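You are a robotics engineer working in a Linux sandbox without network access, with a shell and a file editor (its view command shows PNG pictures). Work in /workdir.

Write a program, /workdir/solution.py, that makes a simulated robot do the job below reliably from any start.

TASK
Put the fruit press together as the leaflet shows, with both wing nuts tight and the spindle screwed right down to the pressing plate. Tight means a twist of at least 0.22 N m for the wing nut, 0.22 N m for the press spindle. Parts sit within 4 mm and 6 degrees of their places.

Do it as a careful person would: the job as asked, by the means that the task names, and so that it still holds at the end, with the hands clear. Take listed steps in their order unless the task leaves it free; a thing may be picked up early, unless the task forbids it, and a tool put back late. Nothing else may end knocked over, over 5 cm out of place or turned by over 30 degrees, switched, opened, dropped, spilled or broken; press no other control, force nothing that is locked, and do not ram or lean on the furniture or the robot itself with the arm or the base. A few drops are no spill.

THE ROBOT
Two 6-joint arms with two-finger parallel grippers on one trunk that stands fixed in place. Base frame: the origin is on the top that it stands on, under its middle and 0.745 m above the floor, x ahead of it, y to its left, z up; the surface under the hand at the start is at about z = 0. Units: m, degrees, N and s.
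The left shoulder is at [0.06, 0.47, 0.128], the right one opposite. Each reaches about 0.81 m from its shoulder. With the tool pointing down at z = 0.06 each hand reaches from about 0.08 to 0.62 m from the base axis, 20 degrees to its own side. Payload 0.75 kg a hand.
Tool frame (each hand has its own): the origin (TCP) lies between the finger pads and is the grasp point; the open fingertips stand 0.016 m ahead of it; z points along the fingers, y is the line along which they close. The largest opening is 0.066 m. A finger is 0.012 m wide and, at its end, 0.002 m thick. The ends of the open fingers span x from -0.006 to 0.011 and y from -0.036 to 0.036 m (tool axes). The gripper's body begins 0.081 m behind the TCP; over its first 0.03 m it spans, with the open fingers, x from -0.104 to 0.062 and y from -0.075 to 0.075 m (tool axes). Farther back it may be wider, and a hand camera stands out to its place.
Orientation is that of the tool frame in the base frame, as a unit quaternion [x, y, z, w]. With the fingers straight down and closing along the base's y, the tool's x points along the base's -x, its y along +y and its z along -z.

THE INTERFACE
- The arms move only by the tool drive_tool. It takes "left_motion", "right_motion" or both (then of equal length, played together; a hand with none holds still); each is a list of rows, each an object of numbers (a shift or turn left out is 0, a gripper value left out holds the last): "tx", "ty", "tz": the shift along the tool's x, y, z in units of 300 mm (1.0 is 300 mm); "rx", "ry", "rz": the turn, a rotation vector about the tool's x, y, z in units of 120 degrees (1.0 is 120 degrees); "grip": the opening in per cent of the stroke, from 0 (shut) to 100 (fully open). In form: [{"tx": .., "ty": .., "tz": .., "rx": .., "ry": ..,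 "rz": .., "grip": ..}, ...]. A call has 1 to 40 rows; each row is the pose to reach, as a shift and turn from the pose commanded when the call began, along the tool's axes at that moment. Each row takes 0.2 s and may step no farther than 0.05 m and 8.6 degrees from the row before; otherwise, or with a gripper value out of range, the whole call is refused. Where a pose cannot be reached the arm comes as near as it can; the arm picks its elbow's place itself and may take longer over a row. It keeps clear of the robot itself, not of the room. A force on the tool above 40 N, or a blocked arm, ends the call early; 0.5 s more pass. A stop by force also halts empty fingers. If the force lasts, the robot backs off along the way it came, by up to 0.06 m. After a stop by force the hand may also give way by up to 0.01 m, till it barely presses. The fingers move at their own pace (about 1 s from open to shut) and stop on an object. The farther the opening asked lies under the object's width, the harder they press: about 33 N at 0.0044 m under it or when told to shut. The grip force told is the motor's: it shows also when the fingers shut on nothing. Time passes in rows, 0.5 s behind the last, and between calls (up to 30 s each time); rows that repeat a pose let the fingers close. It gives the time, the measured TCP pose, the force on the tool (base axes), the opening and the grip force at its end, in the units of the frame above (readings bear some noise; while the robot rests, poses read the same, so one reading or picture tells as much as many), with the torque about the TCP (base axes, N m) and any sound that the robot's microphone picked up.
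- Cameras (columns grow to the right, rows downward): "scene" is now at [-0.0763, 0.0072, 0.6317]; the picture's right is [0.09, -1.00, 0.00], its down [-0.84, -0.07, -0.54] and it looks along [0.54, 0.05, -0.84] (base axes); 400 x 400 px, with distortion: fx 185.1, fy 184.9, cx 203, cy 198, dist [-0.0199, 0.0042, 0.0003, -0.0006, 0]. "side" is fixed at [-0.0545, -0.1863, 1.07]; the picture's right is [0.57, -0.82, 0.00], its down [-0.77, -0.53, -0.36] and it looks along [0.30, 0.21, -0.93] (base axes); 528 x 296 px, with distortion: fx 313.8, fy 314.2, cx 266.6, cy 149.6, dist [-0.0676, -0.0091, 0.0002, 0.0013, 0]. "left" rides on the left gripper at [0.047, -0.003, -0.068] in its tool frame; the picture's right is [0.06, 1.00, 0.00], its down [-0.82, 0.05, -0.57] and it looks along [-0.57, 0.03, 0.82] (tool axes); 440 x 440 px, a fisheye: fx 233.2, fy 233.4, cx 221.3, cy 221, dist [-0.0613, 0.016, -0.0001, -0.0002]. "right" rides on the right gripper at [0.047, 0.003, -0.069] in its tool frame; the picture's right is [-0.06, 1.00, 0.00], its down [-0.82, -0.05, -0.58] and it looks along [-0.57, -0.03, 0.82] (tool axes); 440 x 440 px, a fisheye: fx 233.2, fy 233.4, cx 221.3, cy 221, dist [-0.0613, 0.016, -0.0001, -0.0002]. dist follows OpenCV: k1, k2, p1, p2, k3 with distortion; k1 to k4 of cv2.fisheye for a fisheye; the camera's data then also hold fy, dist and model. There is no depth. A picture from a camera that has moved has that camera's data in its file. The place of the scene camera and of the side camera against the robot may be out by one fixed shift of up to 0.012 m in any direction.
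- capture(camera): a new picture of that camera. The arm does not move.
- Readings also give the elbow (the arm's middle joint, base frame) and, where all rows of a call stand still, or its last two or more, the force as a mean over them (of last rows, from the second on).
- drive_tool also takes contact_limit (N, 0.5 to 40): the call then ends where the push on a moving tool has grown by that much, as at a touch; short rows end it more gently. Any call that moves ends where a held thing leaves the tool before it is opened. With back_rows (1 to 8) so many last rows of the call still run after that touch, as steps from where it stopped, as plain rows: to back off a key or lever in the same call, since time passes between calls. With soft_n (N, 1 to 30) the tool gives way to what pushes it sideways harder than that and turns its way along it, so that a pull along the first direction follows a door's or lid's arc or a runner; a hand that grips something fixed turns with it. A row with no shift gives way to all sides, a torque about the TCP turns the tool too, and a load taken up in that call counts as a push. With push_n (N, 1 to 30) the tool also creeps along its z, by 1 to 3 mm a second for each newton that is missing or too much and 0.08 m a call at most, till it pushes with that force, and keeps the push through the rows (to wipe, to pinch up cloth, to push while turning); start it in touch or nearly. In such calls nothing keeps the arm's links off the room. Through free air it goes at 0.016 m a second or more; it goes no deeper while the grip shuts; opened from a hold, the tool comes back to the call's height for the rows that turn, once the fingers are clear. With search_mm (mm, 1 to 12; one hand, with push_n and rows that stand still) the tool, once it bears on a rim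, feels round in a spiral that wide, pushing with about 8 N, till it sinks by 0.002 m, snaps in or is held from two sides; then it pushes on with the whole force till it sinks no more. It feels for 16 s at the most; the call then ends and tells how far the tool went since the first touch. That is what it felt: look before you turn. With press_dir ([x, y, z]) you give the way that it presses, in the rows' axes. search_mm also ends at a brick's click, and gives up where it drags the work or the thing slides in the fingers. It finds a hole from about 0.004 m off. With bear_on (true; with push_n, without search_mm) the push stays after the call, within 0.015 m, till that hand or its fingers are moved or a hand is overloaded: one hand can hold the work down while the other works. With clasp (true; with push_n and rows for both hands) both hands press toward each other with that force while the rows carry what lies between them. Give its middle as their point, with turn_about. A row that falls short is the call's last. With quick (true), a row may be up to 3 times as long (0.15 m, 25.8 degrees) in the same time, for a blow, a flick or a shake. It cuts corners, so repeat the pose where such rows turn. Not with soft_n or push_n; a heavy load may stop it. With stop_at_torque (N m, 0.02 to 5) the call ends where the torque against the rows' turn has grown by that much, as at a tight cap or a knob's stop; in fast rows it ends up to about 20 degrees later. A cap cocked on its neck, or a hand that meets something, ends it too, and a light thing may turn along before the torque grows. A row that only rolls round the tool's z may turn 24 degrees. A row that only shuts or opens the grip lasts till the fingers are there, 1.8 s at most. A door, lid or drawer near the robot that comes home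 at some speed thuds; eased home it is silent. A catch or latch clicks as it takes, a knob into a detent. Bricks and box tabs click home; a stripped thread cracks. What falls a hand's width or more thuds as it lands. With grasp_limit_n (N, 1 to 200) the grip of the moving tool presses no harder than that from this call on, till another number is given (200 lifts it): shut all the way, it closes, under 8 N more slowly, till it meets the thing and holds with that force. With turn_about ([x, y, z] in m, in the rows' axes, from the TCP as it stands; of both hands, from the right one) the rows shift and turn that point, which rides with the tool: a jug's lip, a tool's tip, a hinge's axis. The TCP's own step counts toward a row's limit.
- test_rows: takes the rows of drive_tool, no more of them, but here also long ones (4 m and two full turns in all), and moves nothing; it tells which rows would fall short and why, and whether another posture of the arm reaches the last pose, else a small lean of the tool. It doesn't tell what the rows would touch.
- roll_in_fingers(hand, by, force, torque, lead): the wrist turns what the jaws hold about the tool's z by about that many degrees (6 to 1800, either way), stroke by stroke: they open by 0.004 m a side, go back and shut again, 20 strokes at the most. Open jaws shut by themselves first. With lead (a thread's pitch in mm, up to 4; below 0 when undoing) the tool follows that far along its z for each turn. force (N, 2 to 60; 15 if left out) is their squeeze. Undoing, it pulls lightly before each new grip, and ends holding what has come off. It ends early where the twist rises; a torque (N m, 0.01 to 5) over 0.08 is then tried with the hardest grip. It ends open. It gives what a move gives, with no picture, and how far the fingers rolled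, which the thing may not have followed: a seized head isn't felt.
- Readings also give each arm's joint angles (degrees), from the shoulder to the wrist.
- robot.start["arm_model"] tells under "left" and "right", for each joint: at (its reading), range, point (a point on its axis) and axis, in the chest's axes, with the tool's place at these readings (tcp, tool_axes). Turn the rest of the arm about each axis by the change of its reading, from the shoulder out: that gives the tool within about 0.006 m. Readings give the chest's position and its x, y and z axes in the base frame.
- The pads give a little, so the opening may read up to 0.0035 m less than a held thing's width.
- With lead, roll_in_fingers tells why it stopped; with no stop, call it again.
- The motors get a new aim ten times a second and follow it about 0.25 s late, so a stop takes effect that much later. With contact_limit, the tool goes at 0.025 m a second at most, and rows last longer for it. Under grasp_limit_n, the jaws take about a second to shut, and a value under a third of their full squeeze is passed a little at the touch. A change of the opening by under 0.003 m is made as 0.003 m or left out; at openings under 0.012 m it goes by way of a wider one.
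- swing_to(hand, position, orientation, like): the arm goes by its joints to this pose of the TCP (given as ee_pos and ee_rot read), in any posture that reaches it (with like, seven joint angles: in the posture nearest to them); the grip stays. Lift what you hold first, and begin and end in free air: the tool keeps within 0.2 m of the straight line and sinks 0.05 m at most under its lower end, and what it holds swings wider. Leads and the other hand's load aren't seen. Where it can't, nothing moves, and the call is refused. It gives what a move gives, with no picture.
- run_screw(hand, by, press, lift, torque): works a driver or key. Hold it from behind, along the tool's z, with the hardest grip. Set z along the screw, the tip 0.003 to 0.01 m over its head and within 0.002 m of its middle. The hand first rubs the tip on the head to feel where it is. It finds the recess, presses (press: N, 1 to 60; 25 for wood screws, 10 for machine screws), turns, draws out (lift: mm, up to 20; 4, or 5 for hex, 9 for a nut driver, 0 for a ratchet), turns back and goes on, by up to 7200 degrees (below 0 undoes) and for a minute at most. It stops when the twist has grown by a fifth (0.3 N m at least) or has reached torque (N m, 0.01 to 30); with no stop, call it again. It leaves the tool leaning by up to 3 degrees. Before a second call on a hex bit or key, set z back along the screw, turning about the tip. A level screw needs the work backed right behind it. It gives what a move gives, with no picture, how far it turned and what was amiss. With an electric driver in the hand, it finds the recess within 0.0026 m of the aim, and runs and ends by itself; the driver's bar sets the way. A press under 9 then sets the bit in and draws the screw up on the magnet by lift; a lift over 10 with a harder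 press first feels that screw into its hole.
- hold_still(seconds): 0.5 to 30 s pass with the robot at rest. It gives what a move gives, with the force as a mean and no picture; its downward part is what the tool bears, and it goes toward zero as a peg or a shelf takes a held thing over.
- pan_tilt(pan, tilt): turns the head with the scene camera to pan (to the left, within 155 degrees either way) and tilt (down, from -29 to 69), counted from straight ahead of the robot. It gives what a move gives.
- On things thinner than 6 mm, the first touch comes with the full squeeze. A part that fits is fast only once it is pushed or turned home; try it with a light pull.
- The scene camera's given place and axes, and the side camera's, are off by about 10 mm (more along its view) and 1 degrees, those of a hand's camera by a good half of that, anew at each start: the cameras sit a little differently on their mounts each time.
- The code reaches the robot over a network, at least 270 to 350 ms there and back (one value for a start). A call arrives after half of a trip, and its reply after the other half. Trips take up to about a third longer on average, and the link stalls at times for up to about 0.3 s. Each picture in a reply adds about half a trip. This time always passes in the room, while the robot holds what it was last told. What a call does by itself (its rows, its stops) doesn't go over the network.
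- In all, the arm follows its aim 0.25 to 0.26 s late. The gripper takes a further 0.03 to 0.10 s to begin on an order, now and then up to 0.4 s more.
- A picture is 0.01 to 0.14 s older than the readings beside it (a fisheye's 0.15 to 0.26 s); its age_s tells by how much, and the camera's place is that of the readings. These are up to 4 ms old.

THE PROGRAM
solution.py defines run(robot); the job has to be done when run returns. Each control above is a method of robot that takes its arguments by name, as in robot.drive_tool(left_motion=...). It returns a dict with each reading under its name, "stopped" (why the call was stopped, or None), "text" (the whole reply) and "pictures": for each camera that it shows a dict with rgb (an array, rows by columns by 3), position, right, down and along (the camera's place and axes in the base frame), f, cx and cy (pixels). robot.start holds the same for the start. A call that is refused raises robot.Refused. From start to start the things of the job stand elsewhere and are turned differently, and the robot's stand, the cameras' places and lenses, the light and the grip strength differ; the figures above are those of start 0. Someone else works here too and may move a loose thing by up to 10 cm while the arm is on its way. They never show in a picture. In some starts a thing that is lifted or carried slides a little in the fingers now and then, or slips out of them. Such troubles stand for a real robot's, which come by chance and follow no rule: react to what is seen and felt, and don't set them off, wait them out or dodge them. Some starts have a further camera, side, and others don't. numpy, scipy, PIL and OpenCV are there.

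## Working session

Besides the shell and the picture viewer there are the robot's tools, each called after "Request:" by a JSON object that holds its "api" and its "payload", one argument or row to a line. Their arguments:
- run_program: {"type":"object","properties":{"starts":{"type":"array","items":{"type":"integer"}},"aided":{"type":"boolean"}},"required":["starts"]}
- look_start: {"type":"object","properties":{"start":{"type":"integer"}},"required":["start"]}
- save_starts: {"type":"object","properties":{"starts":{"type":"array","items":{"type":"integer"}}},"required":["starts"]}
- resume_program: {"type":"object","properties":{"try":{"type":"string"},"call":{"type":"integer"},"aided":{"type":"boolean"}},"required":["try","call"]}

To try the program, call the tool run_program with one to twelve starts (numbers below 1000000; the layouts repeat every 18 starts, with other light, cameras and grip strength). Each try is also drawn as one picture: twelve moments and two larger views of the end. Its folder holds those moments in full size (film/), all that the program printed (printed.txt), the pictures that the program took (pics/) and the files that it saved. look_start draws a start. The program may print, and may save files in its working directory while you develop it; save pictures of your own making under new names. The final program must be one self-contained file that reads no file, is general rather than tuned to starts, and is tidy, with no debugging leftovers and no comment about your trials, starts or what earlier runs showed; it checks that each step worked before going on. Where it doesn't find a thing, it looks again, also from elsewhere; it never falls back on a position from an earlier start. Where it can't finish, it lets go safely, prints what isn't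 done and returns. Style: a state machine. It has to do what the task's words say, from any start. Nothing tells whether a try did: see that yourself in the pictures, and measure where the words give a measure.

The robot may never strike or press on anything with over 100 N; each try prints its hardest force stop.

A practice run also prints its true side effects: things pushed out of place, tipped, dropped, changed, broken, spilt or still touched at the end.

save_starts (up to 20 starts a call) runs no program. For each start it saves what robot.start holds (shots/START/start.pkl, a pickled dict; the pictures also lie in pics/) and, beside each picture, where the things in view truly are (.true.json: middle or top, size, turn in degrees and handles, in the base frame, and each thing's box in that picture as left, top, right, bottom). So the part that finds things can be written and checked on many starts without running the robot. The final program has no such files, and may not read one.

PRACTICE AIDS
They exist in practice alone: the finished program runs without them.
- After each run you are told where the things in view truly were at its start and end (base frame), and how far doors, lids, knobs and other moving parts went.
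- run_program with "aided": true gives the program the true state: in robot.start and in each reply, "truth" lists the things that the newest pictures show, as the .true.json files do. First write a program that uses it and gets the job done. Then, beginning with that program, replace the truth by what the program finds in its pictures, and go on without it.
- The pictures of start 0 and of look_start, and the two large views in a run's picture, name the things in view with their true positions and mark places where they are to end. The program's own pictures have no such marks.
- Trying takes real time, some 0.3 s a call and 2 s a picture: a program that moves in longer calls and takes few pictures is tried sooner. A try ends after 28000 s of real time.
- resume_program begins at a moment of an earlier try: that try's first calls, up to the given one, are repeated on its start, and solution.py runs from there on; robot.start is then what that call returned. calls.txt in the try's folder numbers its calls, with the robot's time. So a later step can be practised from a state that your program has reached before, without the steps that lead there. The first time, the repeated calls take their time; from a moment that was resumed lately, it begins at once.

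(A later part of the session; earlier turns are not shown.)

Request:
{"api": "run_program", "payload": {
  "starts": [36,37,38,39,40,41,42,43,44,45,46,47],
  "aided": true
}}

```text
start 36: the program ran to its end; ended at 1634 s after 860 calls; force stops 0; side effects: none; picture: runs/017_start36/film.png
truly, at the start (base frame, m): press stave middle [0.261, 0.44, 0.06], turned -116.0 degrees; press stave middle [0.244, 0.404, 0.06], turned -116.0 degrees; press stave middle [0.226, 0.368, 0.06], turned -116.0 degrees; press stave middle [0.209, 0.332, 0.06], turned -116.0 degrees; press stave middle [0.191, 0.296, 0.06], turned -116.0 degrees; press stave middle [0.173, 0.26, 0.06], turned -116.0 degrees; press stave middle [0.23, -0.162, 0.06], turned -90.0 degrees; press stave middle [0.23, -0.202, 0.06], turned -90.0 degrees; press stave middle [0.23, -0.242, 0.06], turned -90.0 degrees; press stave middle [0.23, -0.282, 0.06], turned -90.0 degrees; press stave middle [0.23, -0.322, 0.06], turned -90.0 degrees; press stave middle [0.23, -0.362, 0.06], turned -90.0 degrees; press hoop middle [0.461, 0.261, 0.007], turned -92.0 degrees; pressing plate middle [0.414, 0.414, 0.056], turned -102.0 degrees; press beam middle [0.36, -0.215, 0.006], turned -95.0 degrees; wing nut middle [0.528, -0.016, 0.009], turned -164.0 degrees
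truly, at the end (base frame, m): press stave middle [0.38, 0.049, 0.074], turned 90.0 degrees; press stave middle [0.373, 0.08, 0.074], turned 120.0 degrees; press stave middle [0.351, 0.102, 0.074], turned 149.0 degrees; press stave middle [0.321, 0.11, 0.074], turned 179.0 degrees; press stave middle [0.29, 0.102, 0.074], turned -150.0 degrees; press stave middle [0.268, 0.081, 0.074], turned -121.0 degrees; press stave middle [0.372, 0.019, 0.074], turned 60.0 degrees; press stave middle [0.349, -0.003, 0.074], turned -151.0 degrees; press stave middle [0.319, -0.011, 0.074], turned 179.0 degrees; press stave middle [0.289, -0.002, 0.074], turned -30.0 degrees; press stave middle [0.267, 0.02, 0.074], turned -61.0 degrees; press stave middle [0.259, 0.051, 0.074], turned -91.0 degrees; press hoop middle [0.321, 0.049, 0.117], turned -137.0 degrees; pressing plate middle [0.321, 0.05, 0.082], turned -102.0 degrees; press beam middle [0.32, 0.051, 0.156], turned -90.0 degrees; wing nut middle [0.321, 0.155, 0.174], turned 78.0 degrees

start 37: the program ran to its end; ended at 689 s after 418 calls; force stops 0; side effects: press stave is still touched; picture: runs/017_start37/film.png
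truly, at the start (base frame, m): press stave middle [0.298, 0.454, 0.06], turned -97.0 degrees; press stave middle [0.293, 0.415, 0.06], turned -97.0 degrees; press stave middle [0.288, 0.375, 0.06], turned -97.0 degrees; press stave middle [0.282, 0.335, 0.06], turned -97.0 degrees; press stave middle [0.277, 0.296, 0.06], turned -97.0 degrees; press stave middle [0.272, 0.256, 0.06], turned -97.0 degrees; press stave middle [0.142, -0.149, 0.06], turned -68.0 degrees; press stave middle [0.157, -0.187, 0.06], turned -68.0 degrees; press stave middle [0.172, -0.224, 0.06], turned -68.0 degrees; press stave middle [0.187, -0.261, 0.06], turned -68.0 degrees; press stave middle [0.202, -0.298, 0.06], turned -68.0 degrees; press stave middle [0.217, -0.335, 0.06], turned -68.0 degrees; press hoop middle [0.438, 0.276, 0.007], turned -101.0 degrees; pressing plate middle [0.481, 0.441, 0.056], turned -12.0 degrees; press beam middle [0.3, -0.256, 0.006], turned -82.0 degrees; wing nut middle [0.411, -0.155, 0.009], turned 154.0 degrees
truly, at the end (base frame, m): press stave middle [0.381, 0.05, 0.074], turned 90.0 degrees; press stave middle [0.372, 0.08, 0.074], turned 120.0 degrees; press stave middle [0.35, 0.102, 0.074], turned 150.0 degrees; press stave middle [0.32, 0.111, 0.074], turned -179.0 degrees; press stave middle [0.29, 0.102, 0.074], turned -150.0 degrees; press stave middle [0.268, 0.08, 0.074], turned -120.0 degrees; press stave middle [0.142, -0.15, 0.06], turned -69.0 degrees; press stave middle [0.156, -0.187, 0.06], turned -69.0 degrees; press stave middle [0.237, -0.5, 0.23], turned 179.0 degrees; press stave middle [0.29, -0.002, 0.074], turned -30.0 degrees; press stave middle [0.267, 0.02, 0.074], turned -60.0 degrees; press stave middle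 [0.26, 0.05, 0.074], turned -90.0 degrees; press hoop middle [0.438, 0.276, 0.007], turned -101.0 degrees; pressing plate middle [0.481, 0.441, 0.056], turned -12.0 degrees; press beam middle [0.3, -0.256, 0.006], turned -82.0 degrees; wing nut middle [0.411, -0.155, 0.009], turned 154.0 degrees
~~~~~~~^^
  File "solution.py", line 1604, in run
    state = state()
  File "solution.py", line 1700, in find
    self.locate(thing)
    ~~~~~~~~~~~^^^^^^^
  File "solution.py", line 1318, in locate
    if not self.detect(view, thing, centre, 0.15):
           ~~~~~~~~~~~^^^^^^^^^^^^^^^^^^^^^^^^^^^
  File "solution.py", line 1292, in detect
    guesses, best = [before] * (kind == 'base' and norm(before[:2, 3] - centre) < span), (0, before)
                    ~~~~~~~~~^~~~~~~~~~~~~~~~~~~~~~~~~~~~~~~~~~~~~~~~~~~~~~~~~~~~~~~~~~
TypeError: can't multiply sequence by non-int of type 'numpy.bool'

start 38: the program ran to its end; ended at 1798 s after 927 calls; force stops 0; side effects: none; picture: runs/017_start38/film.png
truly, at the start (base frame, m): press stave middle [0.09, 0.277, 0.06], turned -82.0 degrees; press stave middle [0.096, 0.237, 0.06], turned -82.0 degrees; press stave middle [0.102, 0.198, 0.06], turned -82.0 degrees; press stave middle [0.107, 0.158, 0.06], turned -82.0 degrees; press stave middle [0.113, 0.118, 0.06], turned -82.0 degrees; press stave middle [0.119, 0.079, 0.06], turned -82.0 degrees; press stave middle [0.228, -0.278, 0.06], turned -97.0 degrees; press stave middle [0.223, -0.318, 0.06], turned -97.0 degrees; press stave middle [0.218, -0.358, 0.06], turned -97.0 degrees; press stave middle [0.213, -0.397, 0.06], turned -97.0 degrees; press stave middle [0.208, -0.437, 0.06], turned -97.0 degrees; press stave middle [0.202,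 -0.477, 0.06], turned -97.0 degrees; press hoop middle [0.304, 0.112, 0.007], turned -90.0 degrees; pressing plate middle [0.316, 0.301, 0.056], turned -94.0 degrees; press beam middle [0.294, -0.379, 0.006], turned -91.0 degrees; wing nut middle [0.437, -0.222, 0.009], turned 27.0 degrees
truly, at the end (base frame, m): press stave middle [0.217, -0.07, 0.074], turned -120.0 degrees; press stave middle [0.3, -0.047, 0.074], turned -30.0 degrees; press stave middle [0.24, -0.048, 0.074], turned -150.0 degrees; press stave middle [0.27, -0.039, 0.074], turned 1.0 degrees; press stave middle [0.33, -0.099, 0.074], turned -90.0 degrees; press stave middle [0.323, -0.069, 0.074], turned 120.0 degrees; press stave middle [0.3, -0.152, 0.074], turned 30.0 degrees; press stave middle [0.27, -0.16, 0.074], turned -180.0 degrees; press stave middle [0.24, -0.152, 0.074], turned 150.0 degrees; press stave middle [0.209, -0.1, 0.074], turned 90.0 degrees; press stave middle [0.218, -0.13, 0.074], turned 120.0 degrees; press stave middle [0.323, -0.13, 0.074], turned 60.0 degrees; press hoop middle [0.271, -0.101, 0.117], turned 167.0 degrees; pressing plate middle [0.27, -0.1, 0.082], turned -64.0 degrees; press beam middle [0.27, -0.1, 0.156], turned 91.0 degrees; wing nut middle [0.27, 0.005, 0.174], turned -133.0 degrees

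start 39: the program ran to its end; ended at 528 s after 311 calls; force stops 0; side effects: press stave is still touched; picture: runs/017_start39/film.png
truly, at the start (base frame, m): press stave middle [0.283, 0.412, 0.06], turned -111.0 degrees; press stave middle [0.268, 0.375, 0.06], turned -111.0 degrees; press stave middle [0.254, 0.337, 0.06], turned -111.0 degrees; press stave middle [0.239, 0.3, 0.06], turned -111.0 degrees; press stave middle [0.225, 0.263, 0.06], turned -111.0 degrees; press stave middle [0.21, 0.225, 0.06], turned -111.0 degrees; press stave middle [0.212, -0.143, 0.06], turned -106.0 degrees; press stave middle [0.201, -0.182, 0.06], turned -106.0 degrees; press stave middle [0.19, -0.22, 0.06], turned -106.0 degrees; press stave middle [0.179, -0.259, 0.06], turned -106.0 degrees; press stave middle [0.168, -0.297, 0.06], turned -106.0 degrees; press stave middle [0.157, -0.335, 0.06], turned -106.0 degrees; press hoop middle [0.437, 0.285, 0.007], turned -82.0 degrees; pressing plate middle [0.51, 0.445, 0.056], turned 104.0 degrees; press beam middle [0.325, -0.351, 0.006], turned 89.0 degrees; wing nut middle [0.547, 0.045, 0.009], turned 54.0 degrees
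truly, at the end (base frame, m): press stave middle [0.38, 0.05, 0.074], turned 90.0 degrees; press stave middle [0.373, 0.08, 0.074], turned -60.0 degrees; press stave middle [0.35, 0.102, 0.074], turned 150.0 degrees; press stave middle [0.32, 0.11, 0.074], turned -180.0 degrees; press stave middle [0.29, 0.102, 0.074], turned -150.0 degrees; press stave middle [0.268, 0.081, 0.074], turned -120.0 degrees; press stave middle [0.211, -0.145, 0.06], turned -106.0 degrees; press stave middle [0.2, -0.183, 0.06], turned -106.0 degrees; press stave middle [0.189, -0.222, 0.06], turned -106.0 degrees; press stave middle [0.258, -0.499, 0.231], turned -180.0 degrees; press stave middle [0.167, -0.298, 0.06], turned -106.0 degrees; press stave middle [0.156, -0.337, 0.06], turned -106.0 degrees; press hoop middle [0.437, 0.285, 0.007], turned -82.0 degrees; pressing plate middle [0.51, 0.445, 0.056], turned 104.0 degrees; press beam middle [0.325, -0.351, 0.006], turned 89.0 degrees; wing nut middle [0.547, 0.045, 0.009], turned 54.0 degrees
~~~~~~~^^
  File "solution.py", line 1604, in run
    state = state()
  File "solution.py", line 1700, in find
    self.locate(thing)
    ~~~~~~~~~~~^^^^^^^
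  File "solution.py", line 1318, in locate
    if not self.detect(view, thing, centre, 0.15):
           ~~~~~~~~~~~^^^^^^^^^^^^^^^^^^^^^^^^^^^
  File "solution.py", line 1292, in detect
    guesses, best = [before] * (kind == 'base' and norm(before[:2, 3] - centre) < span), (0, before)
                    ~~~~~~~~~^~~~~~~~~~~~~~~~~~~~~~~~~~~~~~~~~~~~~~~~~~~~~~~~~~~~~~~~~~
TypeError: can't multiply sequence by non-int of type 'numpy.bool'

start 40: the program ran to its end; ended at 1455 s after 735 calls; force stops 0; side effects: none; picture: runs/017_start40/film.png
truly, at the start (base frame, m): press stave middle [0.233, 0.352, 0.06], turned -88.0 degrees; press stave middle [0.235, 0.312, 0.06], turned -88.0 degrees; press stave middle [0.236, 0.272, 0.06], turned -88.0 degrees; press stave middle [0.238, 0.232, 0.06], turned -88.0 degrees; press stave middle [0.239, 0.192, 0.06], turned -88.0 degrees; press stave middle [0.241, 0.152, 0.06], turned -88.0 degrees; press stave middle [0.204, -0.267, 0.06], turned -66.0 degrees; press stave middle [0.221, -0.303, 0.06], turned -66.0 degrees; press stave middle [0.237, -0.34, 0.06], turned -66.0 degrees; press stave middle [0.254, -0.376, 0.06], turned -66.0 degrees; press stave middle [0.27, -0.412, 0.06], turned -66.0 degrees; press stave middle [0.287, -0.449, 0.06], turned -66.0 degrees; press hoop middle [0.462, 0.18, 0.007], turned 99.0 degrees; pressing plate middle [0.506, 0.358, 0.056], turned -14.0 degrees; press beam middle [0.367, -0.43, 0.006], turned -86.0 degrees; wing nut middle [0.466, -0.161, 0.009], turned 107.0 degrees
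truly, at the end (base frame, m): press stave middle [0.38, -0.05, 0.074], turned 90.0 degrees; press stave middle [0.373, -0.02, 0.074], turned 120.0 degrees; press stave middle [0.35, 0.002, 0.074], turned 150.0 degrees; press stave middle [0.29, 0.002, 0.074], turned -150.0 degrees; press stave middle [0.268, -0.02, 0.074], turned 60.0 degrees; press stave middle [0.32, 0.011, 0.074], turned 180.0 degrees; press stave middle [0.372, -0.081, 0.074], turned 60.0 degrees; press stave middle [0.35, -0.102, 0.074], turned 30.0 degrees; press stave middle [0.32, -0.111, 0.074], turned 0.0 degrees; press stave middle [0.29, -0.103, 0.074], turned -30.0 degrees; press stave middle [0.268, -0.08, 0.074], turned -60.0 degrees; press stave middle [0.259, -0.05, 0.074], turned -90.0 degrees; press hoop middle [0.321, -0.05, 0.117], turned 85.0 degrees; pressing plate middle [0.321, -0.051, 0.082], turned 14.0 degrees; press beam middle [0.32, -0.049, 0.156], turned 90.0 degrees; wing nut middle [0.32, 0.055, 0.174], turned -151.0 degrees
Stopped: row 1 steps farther than a row can; nothing moved. Not done: spindle.

start 41: the program ran to its end; ended at 1824 s after 920 calls; force stops 0; side effects: none; picture: runs/017_start41/film.png
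truly, at the start (base frame, m): press stave middle [0.152, 0.296, 0.06], turned -59.0 degrees; press stave middle [0.173, 0.261, 0.06], turned -59.0 degrees; press stave middle [0.193, 0.227, 0.06], turned -59.0 degrees; press stave middle [0.214, 0.192, 0.06], turned -59.0 degrees; press stave middle [0.234, 0.158, 0.06], turned -59.0 degrees; press stave middle [0.255, 0.124, 0.06], turned -59.0 degrees; press stave middle [0.189, -0.282, 0.06], turned -59.0 degrees; press stave middle [0.209, -0.316, 0.06], turned -59.0 degrees; press stave middle [0.23, -0.35, 0.06], turned -59.0 degrees; press stave middle [0.25, -0.385, 0.06], turned -59.0 degrees; press stave middle [0.271, -0.419, 0.06], turned -59.0 degrees; press stave middle [0.291, -0.453, 0.06], turned -59.0 degrees; press hoop middle [0.467, 0.178, 0.007], turned -96.0 degrees; pressing plate middle [0.44, 0.345, 0.056], turned -72.0 degrees; press beam middle [0.374, -0.333, 0.006], turned -93.0 degrees; wing nut middle [0.441, -0.228, 0.009], turned 47.0 degrees
truly, at the end (base frame, m): press stave middle [0.268, -0.02, 0.074], turned -120.0 degrees; press stave middle [0.373, -0.02, 0.074], turned -60.0 degrees; press stave middle [0.381, -0.05, 0.074], turned -90.0 degrees; press stave middle [0.351, 0.002, 0.074], turned -30.0 degrees; press stave middle [0.32, 0.01, 0.074], turned 0.0 degrees; press stave middle [0.29, 0.002, 0.074], turned 30.0 degrees; press stave middle [0.372, -0.08, 0.074], turned -120.0 degrees; press stave middle [0.35, -0.103, 0.074], turned 30.0 degrees; press stave middle [0.32, -0.11, 0.074], turned 0.0 degrees; press stave middle [0.29, -0.102, 0.074], turned -30.0 degrees; press stave middle [0.268, -0.08, 0.074], turned -60.0 degrees; press stave middle [0.26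, -0.05, 0.074], turned -90.0 degrees; press hoop middle [0.319, -0.051, 0.117], turned 7.0 degrees; pressing plate middle [0.319, -0.05, 0.082], turned -43.0 degrees; press beam middle [0.321, -0.049, 0.156], turned 90.0 degrees; wing nut middle [0.32, 0.055, 0.173], turned -163.0 degrees

start 42: the program ran to its end; ended at 1789 s after 926 calls; force stops 0; side effects: none; picture: runs/017_start42/film.png
truly, at the start (base frame, m): press stave middle [0.175, 0.335, 0.06], turned -63.0 degrees; press stave middle [0.194, 0.299, 0.06], turned -63.0 degrees; press stave middle [0.212, 0.263, 0.06], turned -63.0 degrees; press stave middle [0.23, 0.228, 0.06], turned -63.0 degrees; press stave middle [0.248, 0.192, 0.06], turned -63.0 degrees; press stave middle [0.266, 0.156, 0.06], turned -63.0 degrees; press stave middle [0.253, -0.231, 0.06], turned -80.0 degrees; press stave middle [0.26, -0.27, 0.06], turned -80.0 degrees; press stave middle [0.267, -0.31, 0.06], turned -80.0 degrees; press stave middle [0.274, -0.349, 0.06], turned -80.0 degrees; press stave middle [0.281, -0.389, 0.06], turned -80.0 degrees; press stave middle [0.288, -0.428, 0.06], turned -80.0 degrees; press hoop middle [0.474, 0.175, 0.007], turned -93.0 degrees; pressing plate middle [0.398, 0.353, 0.056], turned -119.0 degrees; press beam middle [0.368, -0.32, 0.006], turned -93.0 degrees; wing nut middle [0.487, -0.096, 0.009], turned 6.0 degrees
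truly, at the end (base frame, m): press stave middle [0.268, -0.02, 0.074], turned -120.0 degrees; press stave middle [0.373, -0.019, 0.074], turned -59.0 degrees; press stave middle [0.35, 0.003, 0.074], turned -29.0 degrees; press stave middle [0.381, -0.049, 0.074], turned -90.0 degrees; press stave middle [0.32, 0.011, 0.074], turned -1.0 degrees; press stave middle [0.29, 0.003, 0.074], turned 30.0 degrees; press stave middle [0.373, -0.08, 0.074], turned -120.0 degrees; press stave middle [0.351, -0.102, 0.074], turned 30.0 degrees; press stave middle [0.321, -0.11, 0.074], turned 1.0 degrees; press stave middle [0.291, -0.102, 0.074], turned -30.0 degrees; press stave middle [0.268, -0.08, 0.074], turned -60.0 degrees; press stave middle [0.26, -0.05, 0.074], turned -89.0 degrees; press hoop middle [0.32, -0.051, 0.117], turned -109.0 degrees; pressing plate middle [0.321, -0.049, 0.082], turned -89.0 degrees; press beam middle [0.32, -0.049, 0.156], turned -89.0 degrees; wing nut middle [0.321, -0.155, 0.174], turned -146.0 degrees

start 43: the program ran to its end; ended at 1812 s after 937 calls; force stops 0; side effects: none; picture: runs/017_start43/film.png
truly, at the start (base frame, m): press stave middle [0.317, 0.421, 0.06], turned -89.0 degrees; press stave middle [0.317, 0.381, 0.06], turned -89.0 degrees; press stave middle [0.318, 0.341, 0.06], turned -89.0 degrees; press stave middle [0.318, 0.301, 0.06], turned -89.0 degrees; press stave middle [0.319, 0.261, 0.06], turned -89.0 degrees; press stave middle [0.32, 0.221, 0.06], turned -89.0 degrees; press stave middle [0.195, -0.135, 0.06], turned -85.0 degrees; press stave middle [0.199, -0.174, 0.06], turned -85.0 degrees; press stave middle [0.202, -0.214, 0.06], turned -85.0 degrees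; press stave middle [0.205, -0.254, 0.06], turned -85.0 degrees; press stave middle [0.209, -0.294, 0.06], turned -85.0 degrees; press stave middle [0.212, -0.334, 0.06], turned -85.0 degrees; press hoop middle [0.469, 0.265, 0.007], turned 93.0 degrees; pressing plate middle [0.5, 0.442, 0.056], turned -139.0 degrees; press beam middle [0.334, -0.212, 0.006], turned -90.0 degrees; wing nut middle [0.427, -0.107, 0.009], turned 32.0 degrees
truly, at the end (base frame, m): press stave middle [0.381, 0.049, 0.074], turned 90.0 degrees; press stave middle [0.373, 0.079, 0.074], turned 119.0 degrees; press stave middle [0.351, 0.101, 0.074], turned 149.0 degrees; press stave middle [0.321, 0.11, 0.074], turned 180.0 degrees; press stave middle [0.291, 0.102, 0.074], turned -150.0 degrees; press stave middle [0.268, 0.08, 0.074], turned 59.0 degrees; press stave middle [0.372, 0.018, 0.074], turned -121.0 degrees; press stave middle [0.35, -0.003, 0.074], turned -151.0 degrees; press stave middle [0.319, -0.011, 0.074], turned 179.0 degrees; press stave middle [0.289, -0.003, 0.074], turned -31.0 degrees; press stave middle [0.267, 0.02, 0.074], turned -61.0 degrees; press stave middle [0.26, 0.05, 0.074], turned -92.0 degrees; press hoop middle [0.321, 0.048, 0.117], turned 172.0 degrees; pressing plate middle [0.319, 0.05, 0.082], turned -139.0 degrees; press beam middle [0.319, 0.049, 0.156], turned -91.0 degrees; wing nut middle [0.321, 0.154, 0.174], turned -162.0 degrees

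start 44: the program ran to its end; ended at 1728 s after 897 calls; force stops 0; side effects: none; picture: runs/017_start44/film.png
truly, at the start (base frame, m): press stave middle [0.265, 0.337, 0.06], turned -99.0 degrees; press stave middle [0.258, 0.298, 0.06], turned -99.0 degrees; press stave middle [0.252, 0.258, 0.06], turned -99.0 degrees; press stave middle [0.246, 0.219, 0.06], turned -99.0 degrees; press stave middle [0.239, 0.179, 0.06], turned -99.0 degrees; press stave middle [0.233, 0.14, 0.06], turned -99.0 degrees; press stave middle [0.245, -0.209, 0.06], turned -89.0 degrees; press stave middle [0.246, -0.249, 0.06], turned -89.0 degrees; press stave middle [0.247, -0.289, 0.06], turned -89.0 degrees; press stave middle [0.248, -0.329, 0.06], turned -89.0 degrees; press stave middle [0.248, -0.369, 0.06], turned -89.0 degrees; press stave middle [0.249, -0.409, 0.06], turned -89.0 degrees; press hoop middle [0.402, 0.195, 0.007], turned -93.0 degrees; pressing plate middle [0.577, 0.247, 0.056], turned 162.0 degrees; press beam middle [0.256, -0.544, 0.006], turned -159.0 degrees; wing nut middle [0.428, -0.215, 0.009], turned -56.0 degrees
truly, at the end (base frame, m): press stave middle [0.381, -0.05, 0.074], turned 90.0 degrees; press stave middle [0.373, -0.02, 0.074], turned 120.0 degrees; press stave middle [0.35, 0.002, 0.074], turned 150.0 degrees; press stave middle [0.29, 0.002, 0.074], turned -150.0 degrees; press stave middle [0.268, -0.02, 0.074], turned 59.0 degrees; press stave middle [0.32, 0.01, 0.074], turned 179.0 degrees; press stave middle [0.373, -0.08, 0.074], turned -120.0 degrees; press stave middle [0.351, -0.103, 0.074], turned 30.0 degrees; press stave middle [0.32, -0.111, 0.074], turned 0.0 degrees; press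 stave middle [0.29, -0.103, 0.074], turned -30.0 degrees; press stave middle [0.268, -0.08, 0.074], turned -60.0 degrees; press stave middle [0.259, -0.051, 0.074], turned -90.0 degrees; press hoop middle [0.319, -0.052, 0.117], turned -81.0 degrees; pressing plate middle [0.319, -0.05, 0.082], turned -168.0 degrees; press beam middle [0.32, -0.05, 0.156], turned 90.0 degrees; wing nut middle [0.32, -0.156, 0.174], turned -148.0 degrees

start 45: the program ran to its end; ended at 541 s after 316 calls; force stops 0; side effects: press stave is still touched; picture: runs/017_start45/film.png
truly, at the start (base frame, m): press stave middle [0.135, 0.328, 0.06], turned -88.0 degrees; press stave middle [0.136, 0.288, 0.06], turned -88.0 degrees; press stave middle [0.137, 0.249, 0.06], turned -88.0 degrees; press stave middle [0.139, 0.209, 0.06], turned -88.0 degrees; press stave middle [0.14, 0.169, 0.06], turned -88.0 degrees; press stave middle [0.141, 0.129, 0.06], turned -88.0 degrees; press stave middle [0.253, -0.269, 0.06], turned -86.0 degrees; press stave middle [0.256, -0.309, 0.06], turned -86.0 degrees; press stave middle [0.259, -0.349, 0.06], turned -86.0 degrees; press stave middle [0.262, -0.388, 0.06], turned -86.0 degrees; press stave middle [0.265, -0.428, 0.06], turned -86.0 degrees; press stave middle [0.268, -0.468, 0.06], turned -86.0 degrees; press hoop middle [0.395, 0.183, 0.007], turned -73.0 degrees; pressing plate middle [0.311, 0.357, 0.056], turned -28.0 degrees; press beam middle [0.346, -0.441, 0.006], turned -86.0 degrees; wing nut middle [0.507, -0.04, 0.009], turned 82.0 degrees
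truly, at the end (base frame, m): press stave middle [0.29, 0.003, 0.074], turned -150.0 degrees; press stave middle [0.268, -0.019, 0.074], turned 60.0 degrees; press stave middle [0.372, -0.02, 0.074], turned -60.0 degrees; press stave middle [0.381, -0.05, 0.074], turned -90.0 degrees; press stave middle [0.35, 0.002, 0.074], turned -30.0 degrees; press stave middle [0.32, 0.01, 0.074], turned 180.0 degrees; press stave middle [0.253, -0.269, 0.06], turned -86.0 degrees; press stave middle [0.256, -0.309, 0.06], turned -86.0 degrees; press stave middle [0.259, -0.349, 0.06], turned -86.0 degrees; press stave middle [0.262, -0.388, 0.06], turned -86.0 degrees; press stave middle [0.265, -0.428, 0.06], turned -86.0 degrees; press stave middle [0.253, -0.501, 0.227], turned 179.0 degrees; press hoop middle [0.395, 0.183, 0.007], turned -73.0 degrees; pressing plate middle [0.311, 0.357, 0.056], turned -28.0 degrees; press beam middle [0.346, -0.441, 0.006], turned -86.0 degrees; wing nut middle [0.507, -0.04, 0.009], turned 82.0 degrees
~~~~~~~^^
  File "solution.py", line 1604, in run
    state = state()
  File "solution.py", line 1700, in find
    self.locate(thing)
    ~~~~~~~~~~~^^^^^^^
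  File "solution.py", line 1318, in locate
    if not self.detect(view, thing, centre, 0.15):
           ~~~~~~~~~~~^^^^^^^^^^^^^^^^^^^^^^^^^^^
  File "solution.py", line 1292, in detect
    guesses, best = [before] * (kind == 'base' and norm(before[:2, 3] - centre) < span), (0, before)
                    ~~~~~~~~~^~~~~~~~~~~~~~~~~~~~~~~~~~~~~~~~~~~~~~~~~~~~~~~~~~~~~~~~~~
TypeError: can't multiply sequence by non-int of type 'numpy.bool'

start 46: the program ran to its end; ended at 1684 s after 859 calls; force stops 0; side effects: none; picture: runs/017_start46/film.png
truly, at the start (base frame, m): press stave middle [0.205, 0.334, 0.06], turned -73.0 degrees; press stave middle [0.216, 0.296, 0.06], turned -73.0 degrees; press stave middle [0.228, 0.257, 0.06], turned -73.0 degrees; press stave middle [0.239, 0.219, 0.06], turned -73.0 degrees; press stave middle [0.251, 0.181, 0.06], turned -73.0 degrees; press stave middle [0.262, 0.142, 0.06], turned -73.0 degrees; press stave middle [0.29, -0.234, 0.06], turned -109.0 degrees; press stave middle [0.277, -0.272, 0.06], turned -109.0 degrees; press stave middle [0.264, -0.31, 0.06], turned -109.0 degrees; press stave middle [0.252, -0.348, 0.06], turned -109.0 degrees; press stave middle [0.239, -0.386, 0.06], turned -109.0 degrees; press stave middle [0.226, -0.424, 0.06], turned -109.0 degrees; press hoop middle [0.414, 0.195, 0.007], turned -88.0 degrees; pressing plate middle [0.491, -0.09, 0.056], turned -77.0 degrees; press beam middle [0.373, -0.311, 0.006], turned -86.0 degrees; wing nut middle [0.52, -0.208, 0.009], turned 3.0 degrees
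truly, at the end (base frame, m): press stave middle [0.268, -0.02, 0.074], turned 60.0 degrees; press stave middle [0.372, -0.02, 0.074], turned -60.0 degrees; press stave middle [0.38, -0.05, 0.074], turned -90.0 degrees; press stave middle [0.35, 0.002, 0.074], turned -30.0 degrees; press stave middle [0.32, 0.01, 0.074], turned 0.0 degrees; press stave middle [0.29, 0.002, 0.074], turned 30.0 degrees; press stave middle [0.372, -0.081, 0.074], turned -120.0 degrees; press stave middle [0.32, -0.111, 0.074], turned -1.0 degrees; press stave middle [0.35, -0.103, 0.074], turned 30.0 degrees; press stave middle [0.29, -0.102, 0.074], turned -30.0 degrees; press stave middle [0.267, -0.081, 0.074], turned 120.0 degrees; press stave middle [0.259, -0.05, 0.074], turned 90.0 degrees; press hoop middle [0.319, -0.052, 0.117], turned 21.0 degrees; pressing plate middle [0.32, -0.051, 0.082], turned -77.0 degrees; press beam middle [0.32, -0.05, 0.156], turned -90.0 degrees; wing nut middle [0.32, -0.155, 0.174], turned 52.0 degrees

start 47: the program ran to its end; ended at 467 s after 269 calls; force stops 0; side effects: press stave is still touched; picture: runs/017_start47/film.png
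truly, at the start (base frame, m): press stave middle [0.198, 0.32, 0.06], turned -100.0 degrees; press stave middle [0.191, 0.28, 0.06], turned -100.0 degrees; press stave middle [0.184, 0.241, 0.06], turned -100.0 degrees; press stave middle [0.176, 0.202, 0.06], turned -100.0 degrees; press stave middle [0.169, 0.162, 0.06], turned -100.0 degrees; press stave middle [0.162, 0.123, 0.06], turned -100.0 degrees; press stave middle [0.191, -0.22, 0.06], turned -63.0 degrees; press stave middle [0.209, -0.256, 0.06], turned -63.0 degrees; press stave middle [0.227, -0.292, 0.06], turned -63.0 degrees; press stave middle [0.245, -0.327, 0.06], turned -63.0 degrees; press stave middle [0.264, -0.363, 0.06], turned -63.0 degrees; press stave middle [0.282, -0.399, 0.06], turned -63.0 degrees; press hoop middle [0.437, 0.202, 0.007], turned 146.0 degrees; pressing plate middle [0.486, 0.371, 0.056], turned 177.0 degrees; press beam middle [0.36, -0.325, 0.006], turned -90.0 degrees; wing nut middle [0.458, -0.225, 0.009], turned -105.0 degrees
truly, at the end (base frame, m): press stave middle [0.372, -0.02, 0.074], turned 120.0 degrees; press stave middle [0.35, 0.002, 0.074], turned 150.0 degrees; press stave middle [0.252, 0.496, 0.232], turned 180.0 degrees; press stave middle [0.176, 0.204, 0.06], turned -100.0 degrees; press stave middle [0.169, 0.164, 0.06], turned -100.0 degrees; press stave middle [0.38, -0.05, 0.074], turned -90.0 degrees; press stave middle [0.191, -0.22, 0.06], turned -63.0 degrees; press stave middle [0.209, -0.256, 0.06], turned -63.0 degrees; press stave middle [0.227, -0.292, 0.06], turned -63.0 degrees; press stave middle [0.245, -0.327, 0.06], turned -63.0 degrees; press stave middle [0.264, -0.363, 0.06], turned -63.0 degrees; press stave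 middle [0.282, -0.399, 0.06], turned -63.0 degrees; press hoop middle [0.437, 0.202, 0.007], turned 146.0 degrees; pressing plate middle [0.486, 0.371, 0.056], turned 177.0 degrees; press beam middle [0.36, -0.325, 0.006], turned -90.0 degrees; wing nut middle [0.458, -0.225, 0.009], turned -105.0 degrees
~~~~~~~^^
  File "solution.py", line 1604, in run
    state = state()
  File "solution.py", line 1700, in find
    self.locate(thing)
    ~~~~~~~~~~~^^^^^^^
  File "solution.py", line 1318, in locate
    if not self.detect(view, thing, centre, 0.15):
           ~~~~~~~~~~~^^^^^^^^^^^^^^^^^^^^^^^^^^^
  File "solution.py", line 1292, in detect
    guesses, best = [before] * (kind == 'base' and norm(before[:2, 3] - centre) < span), (0, before)
                    ~~~~~~~~~^~~~~~~~~~~~~~~~~~~~~~~~~~~~~~~~~~~~~~~~~~~~~~~~~~~~~~~~~~
TypeError: can't multiply sequence by non-int of type 'numpy.bool'
```

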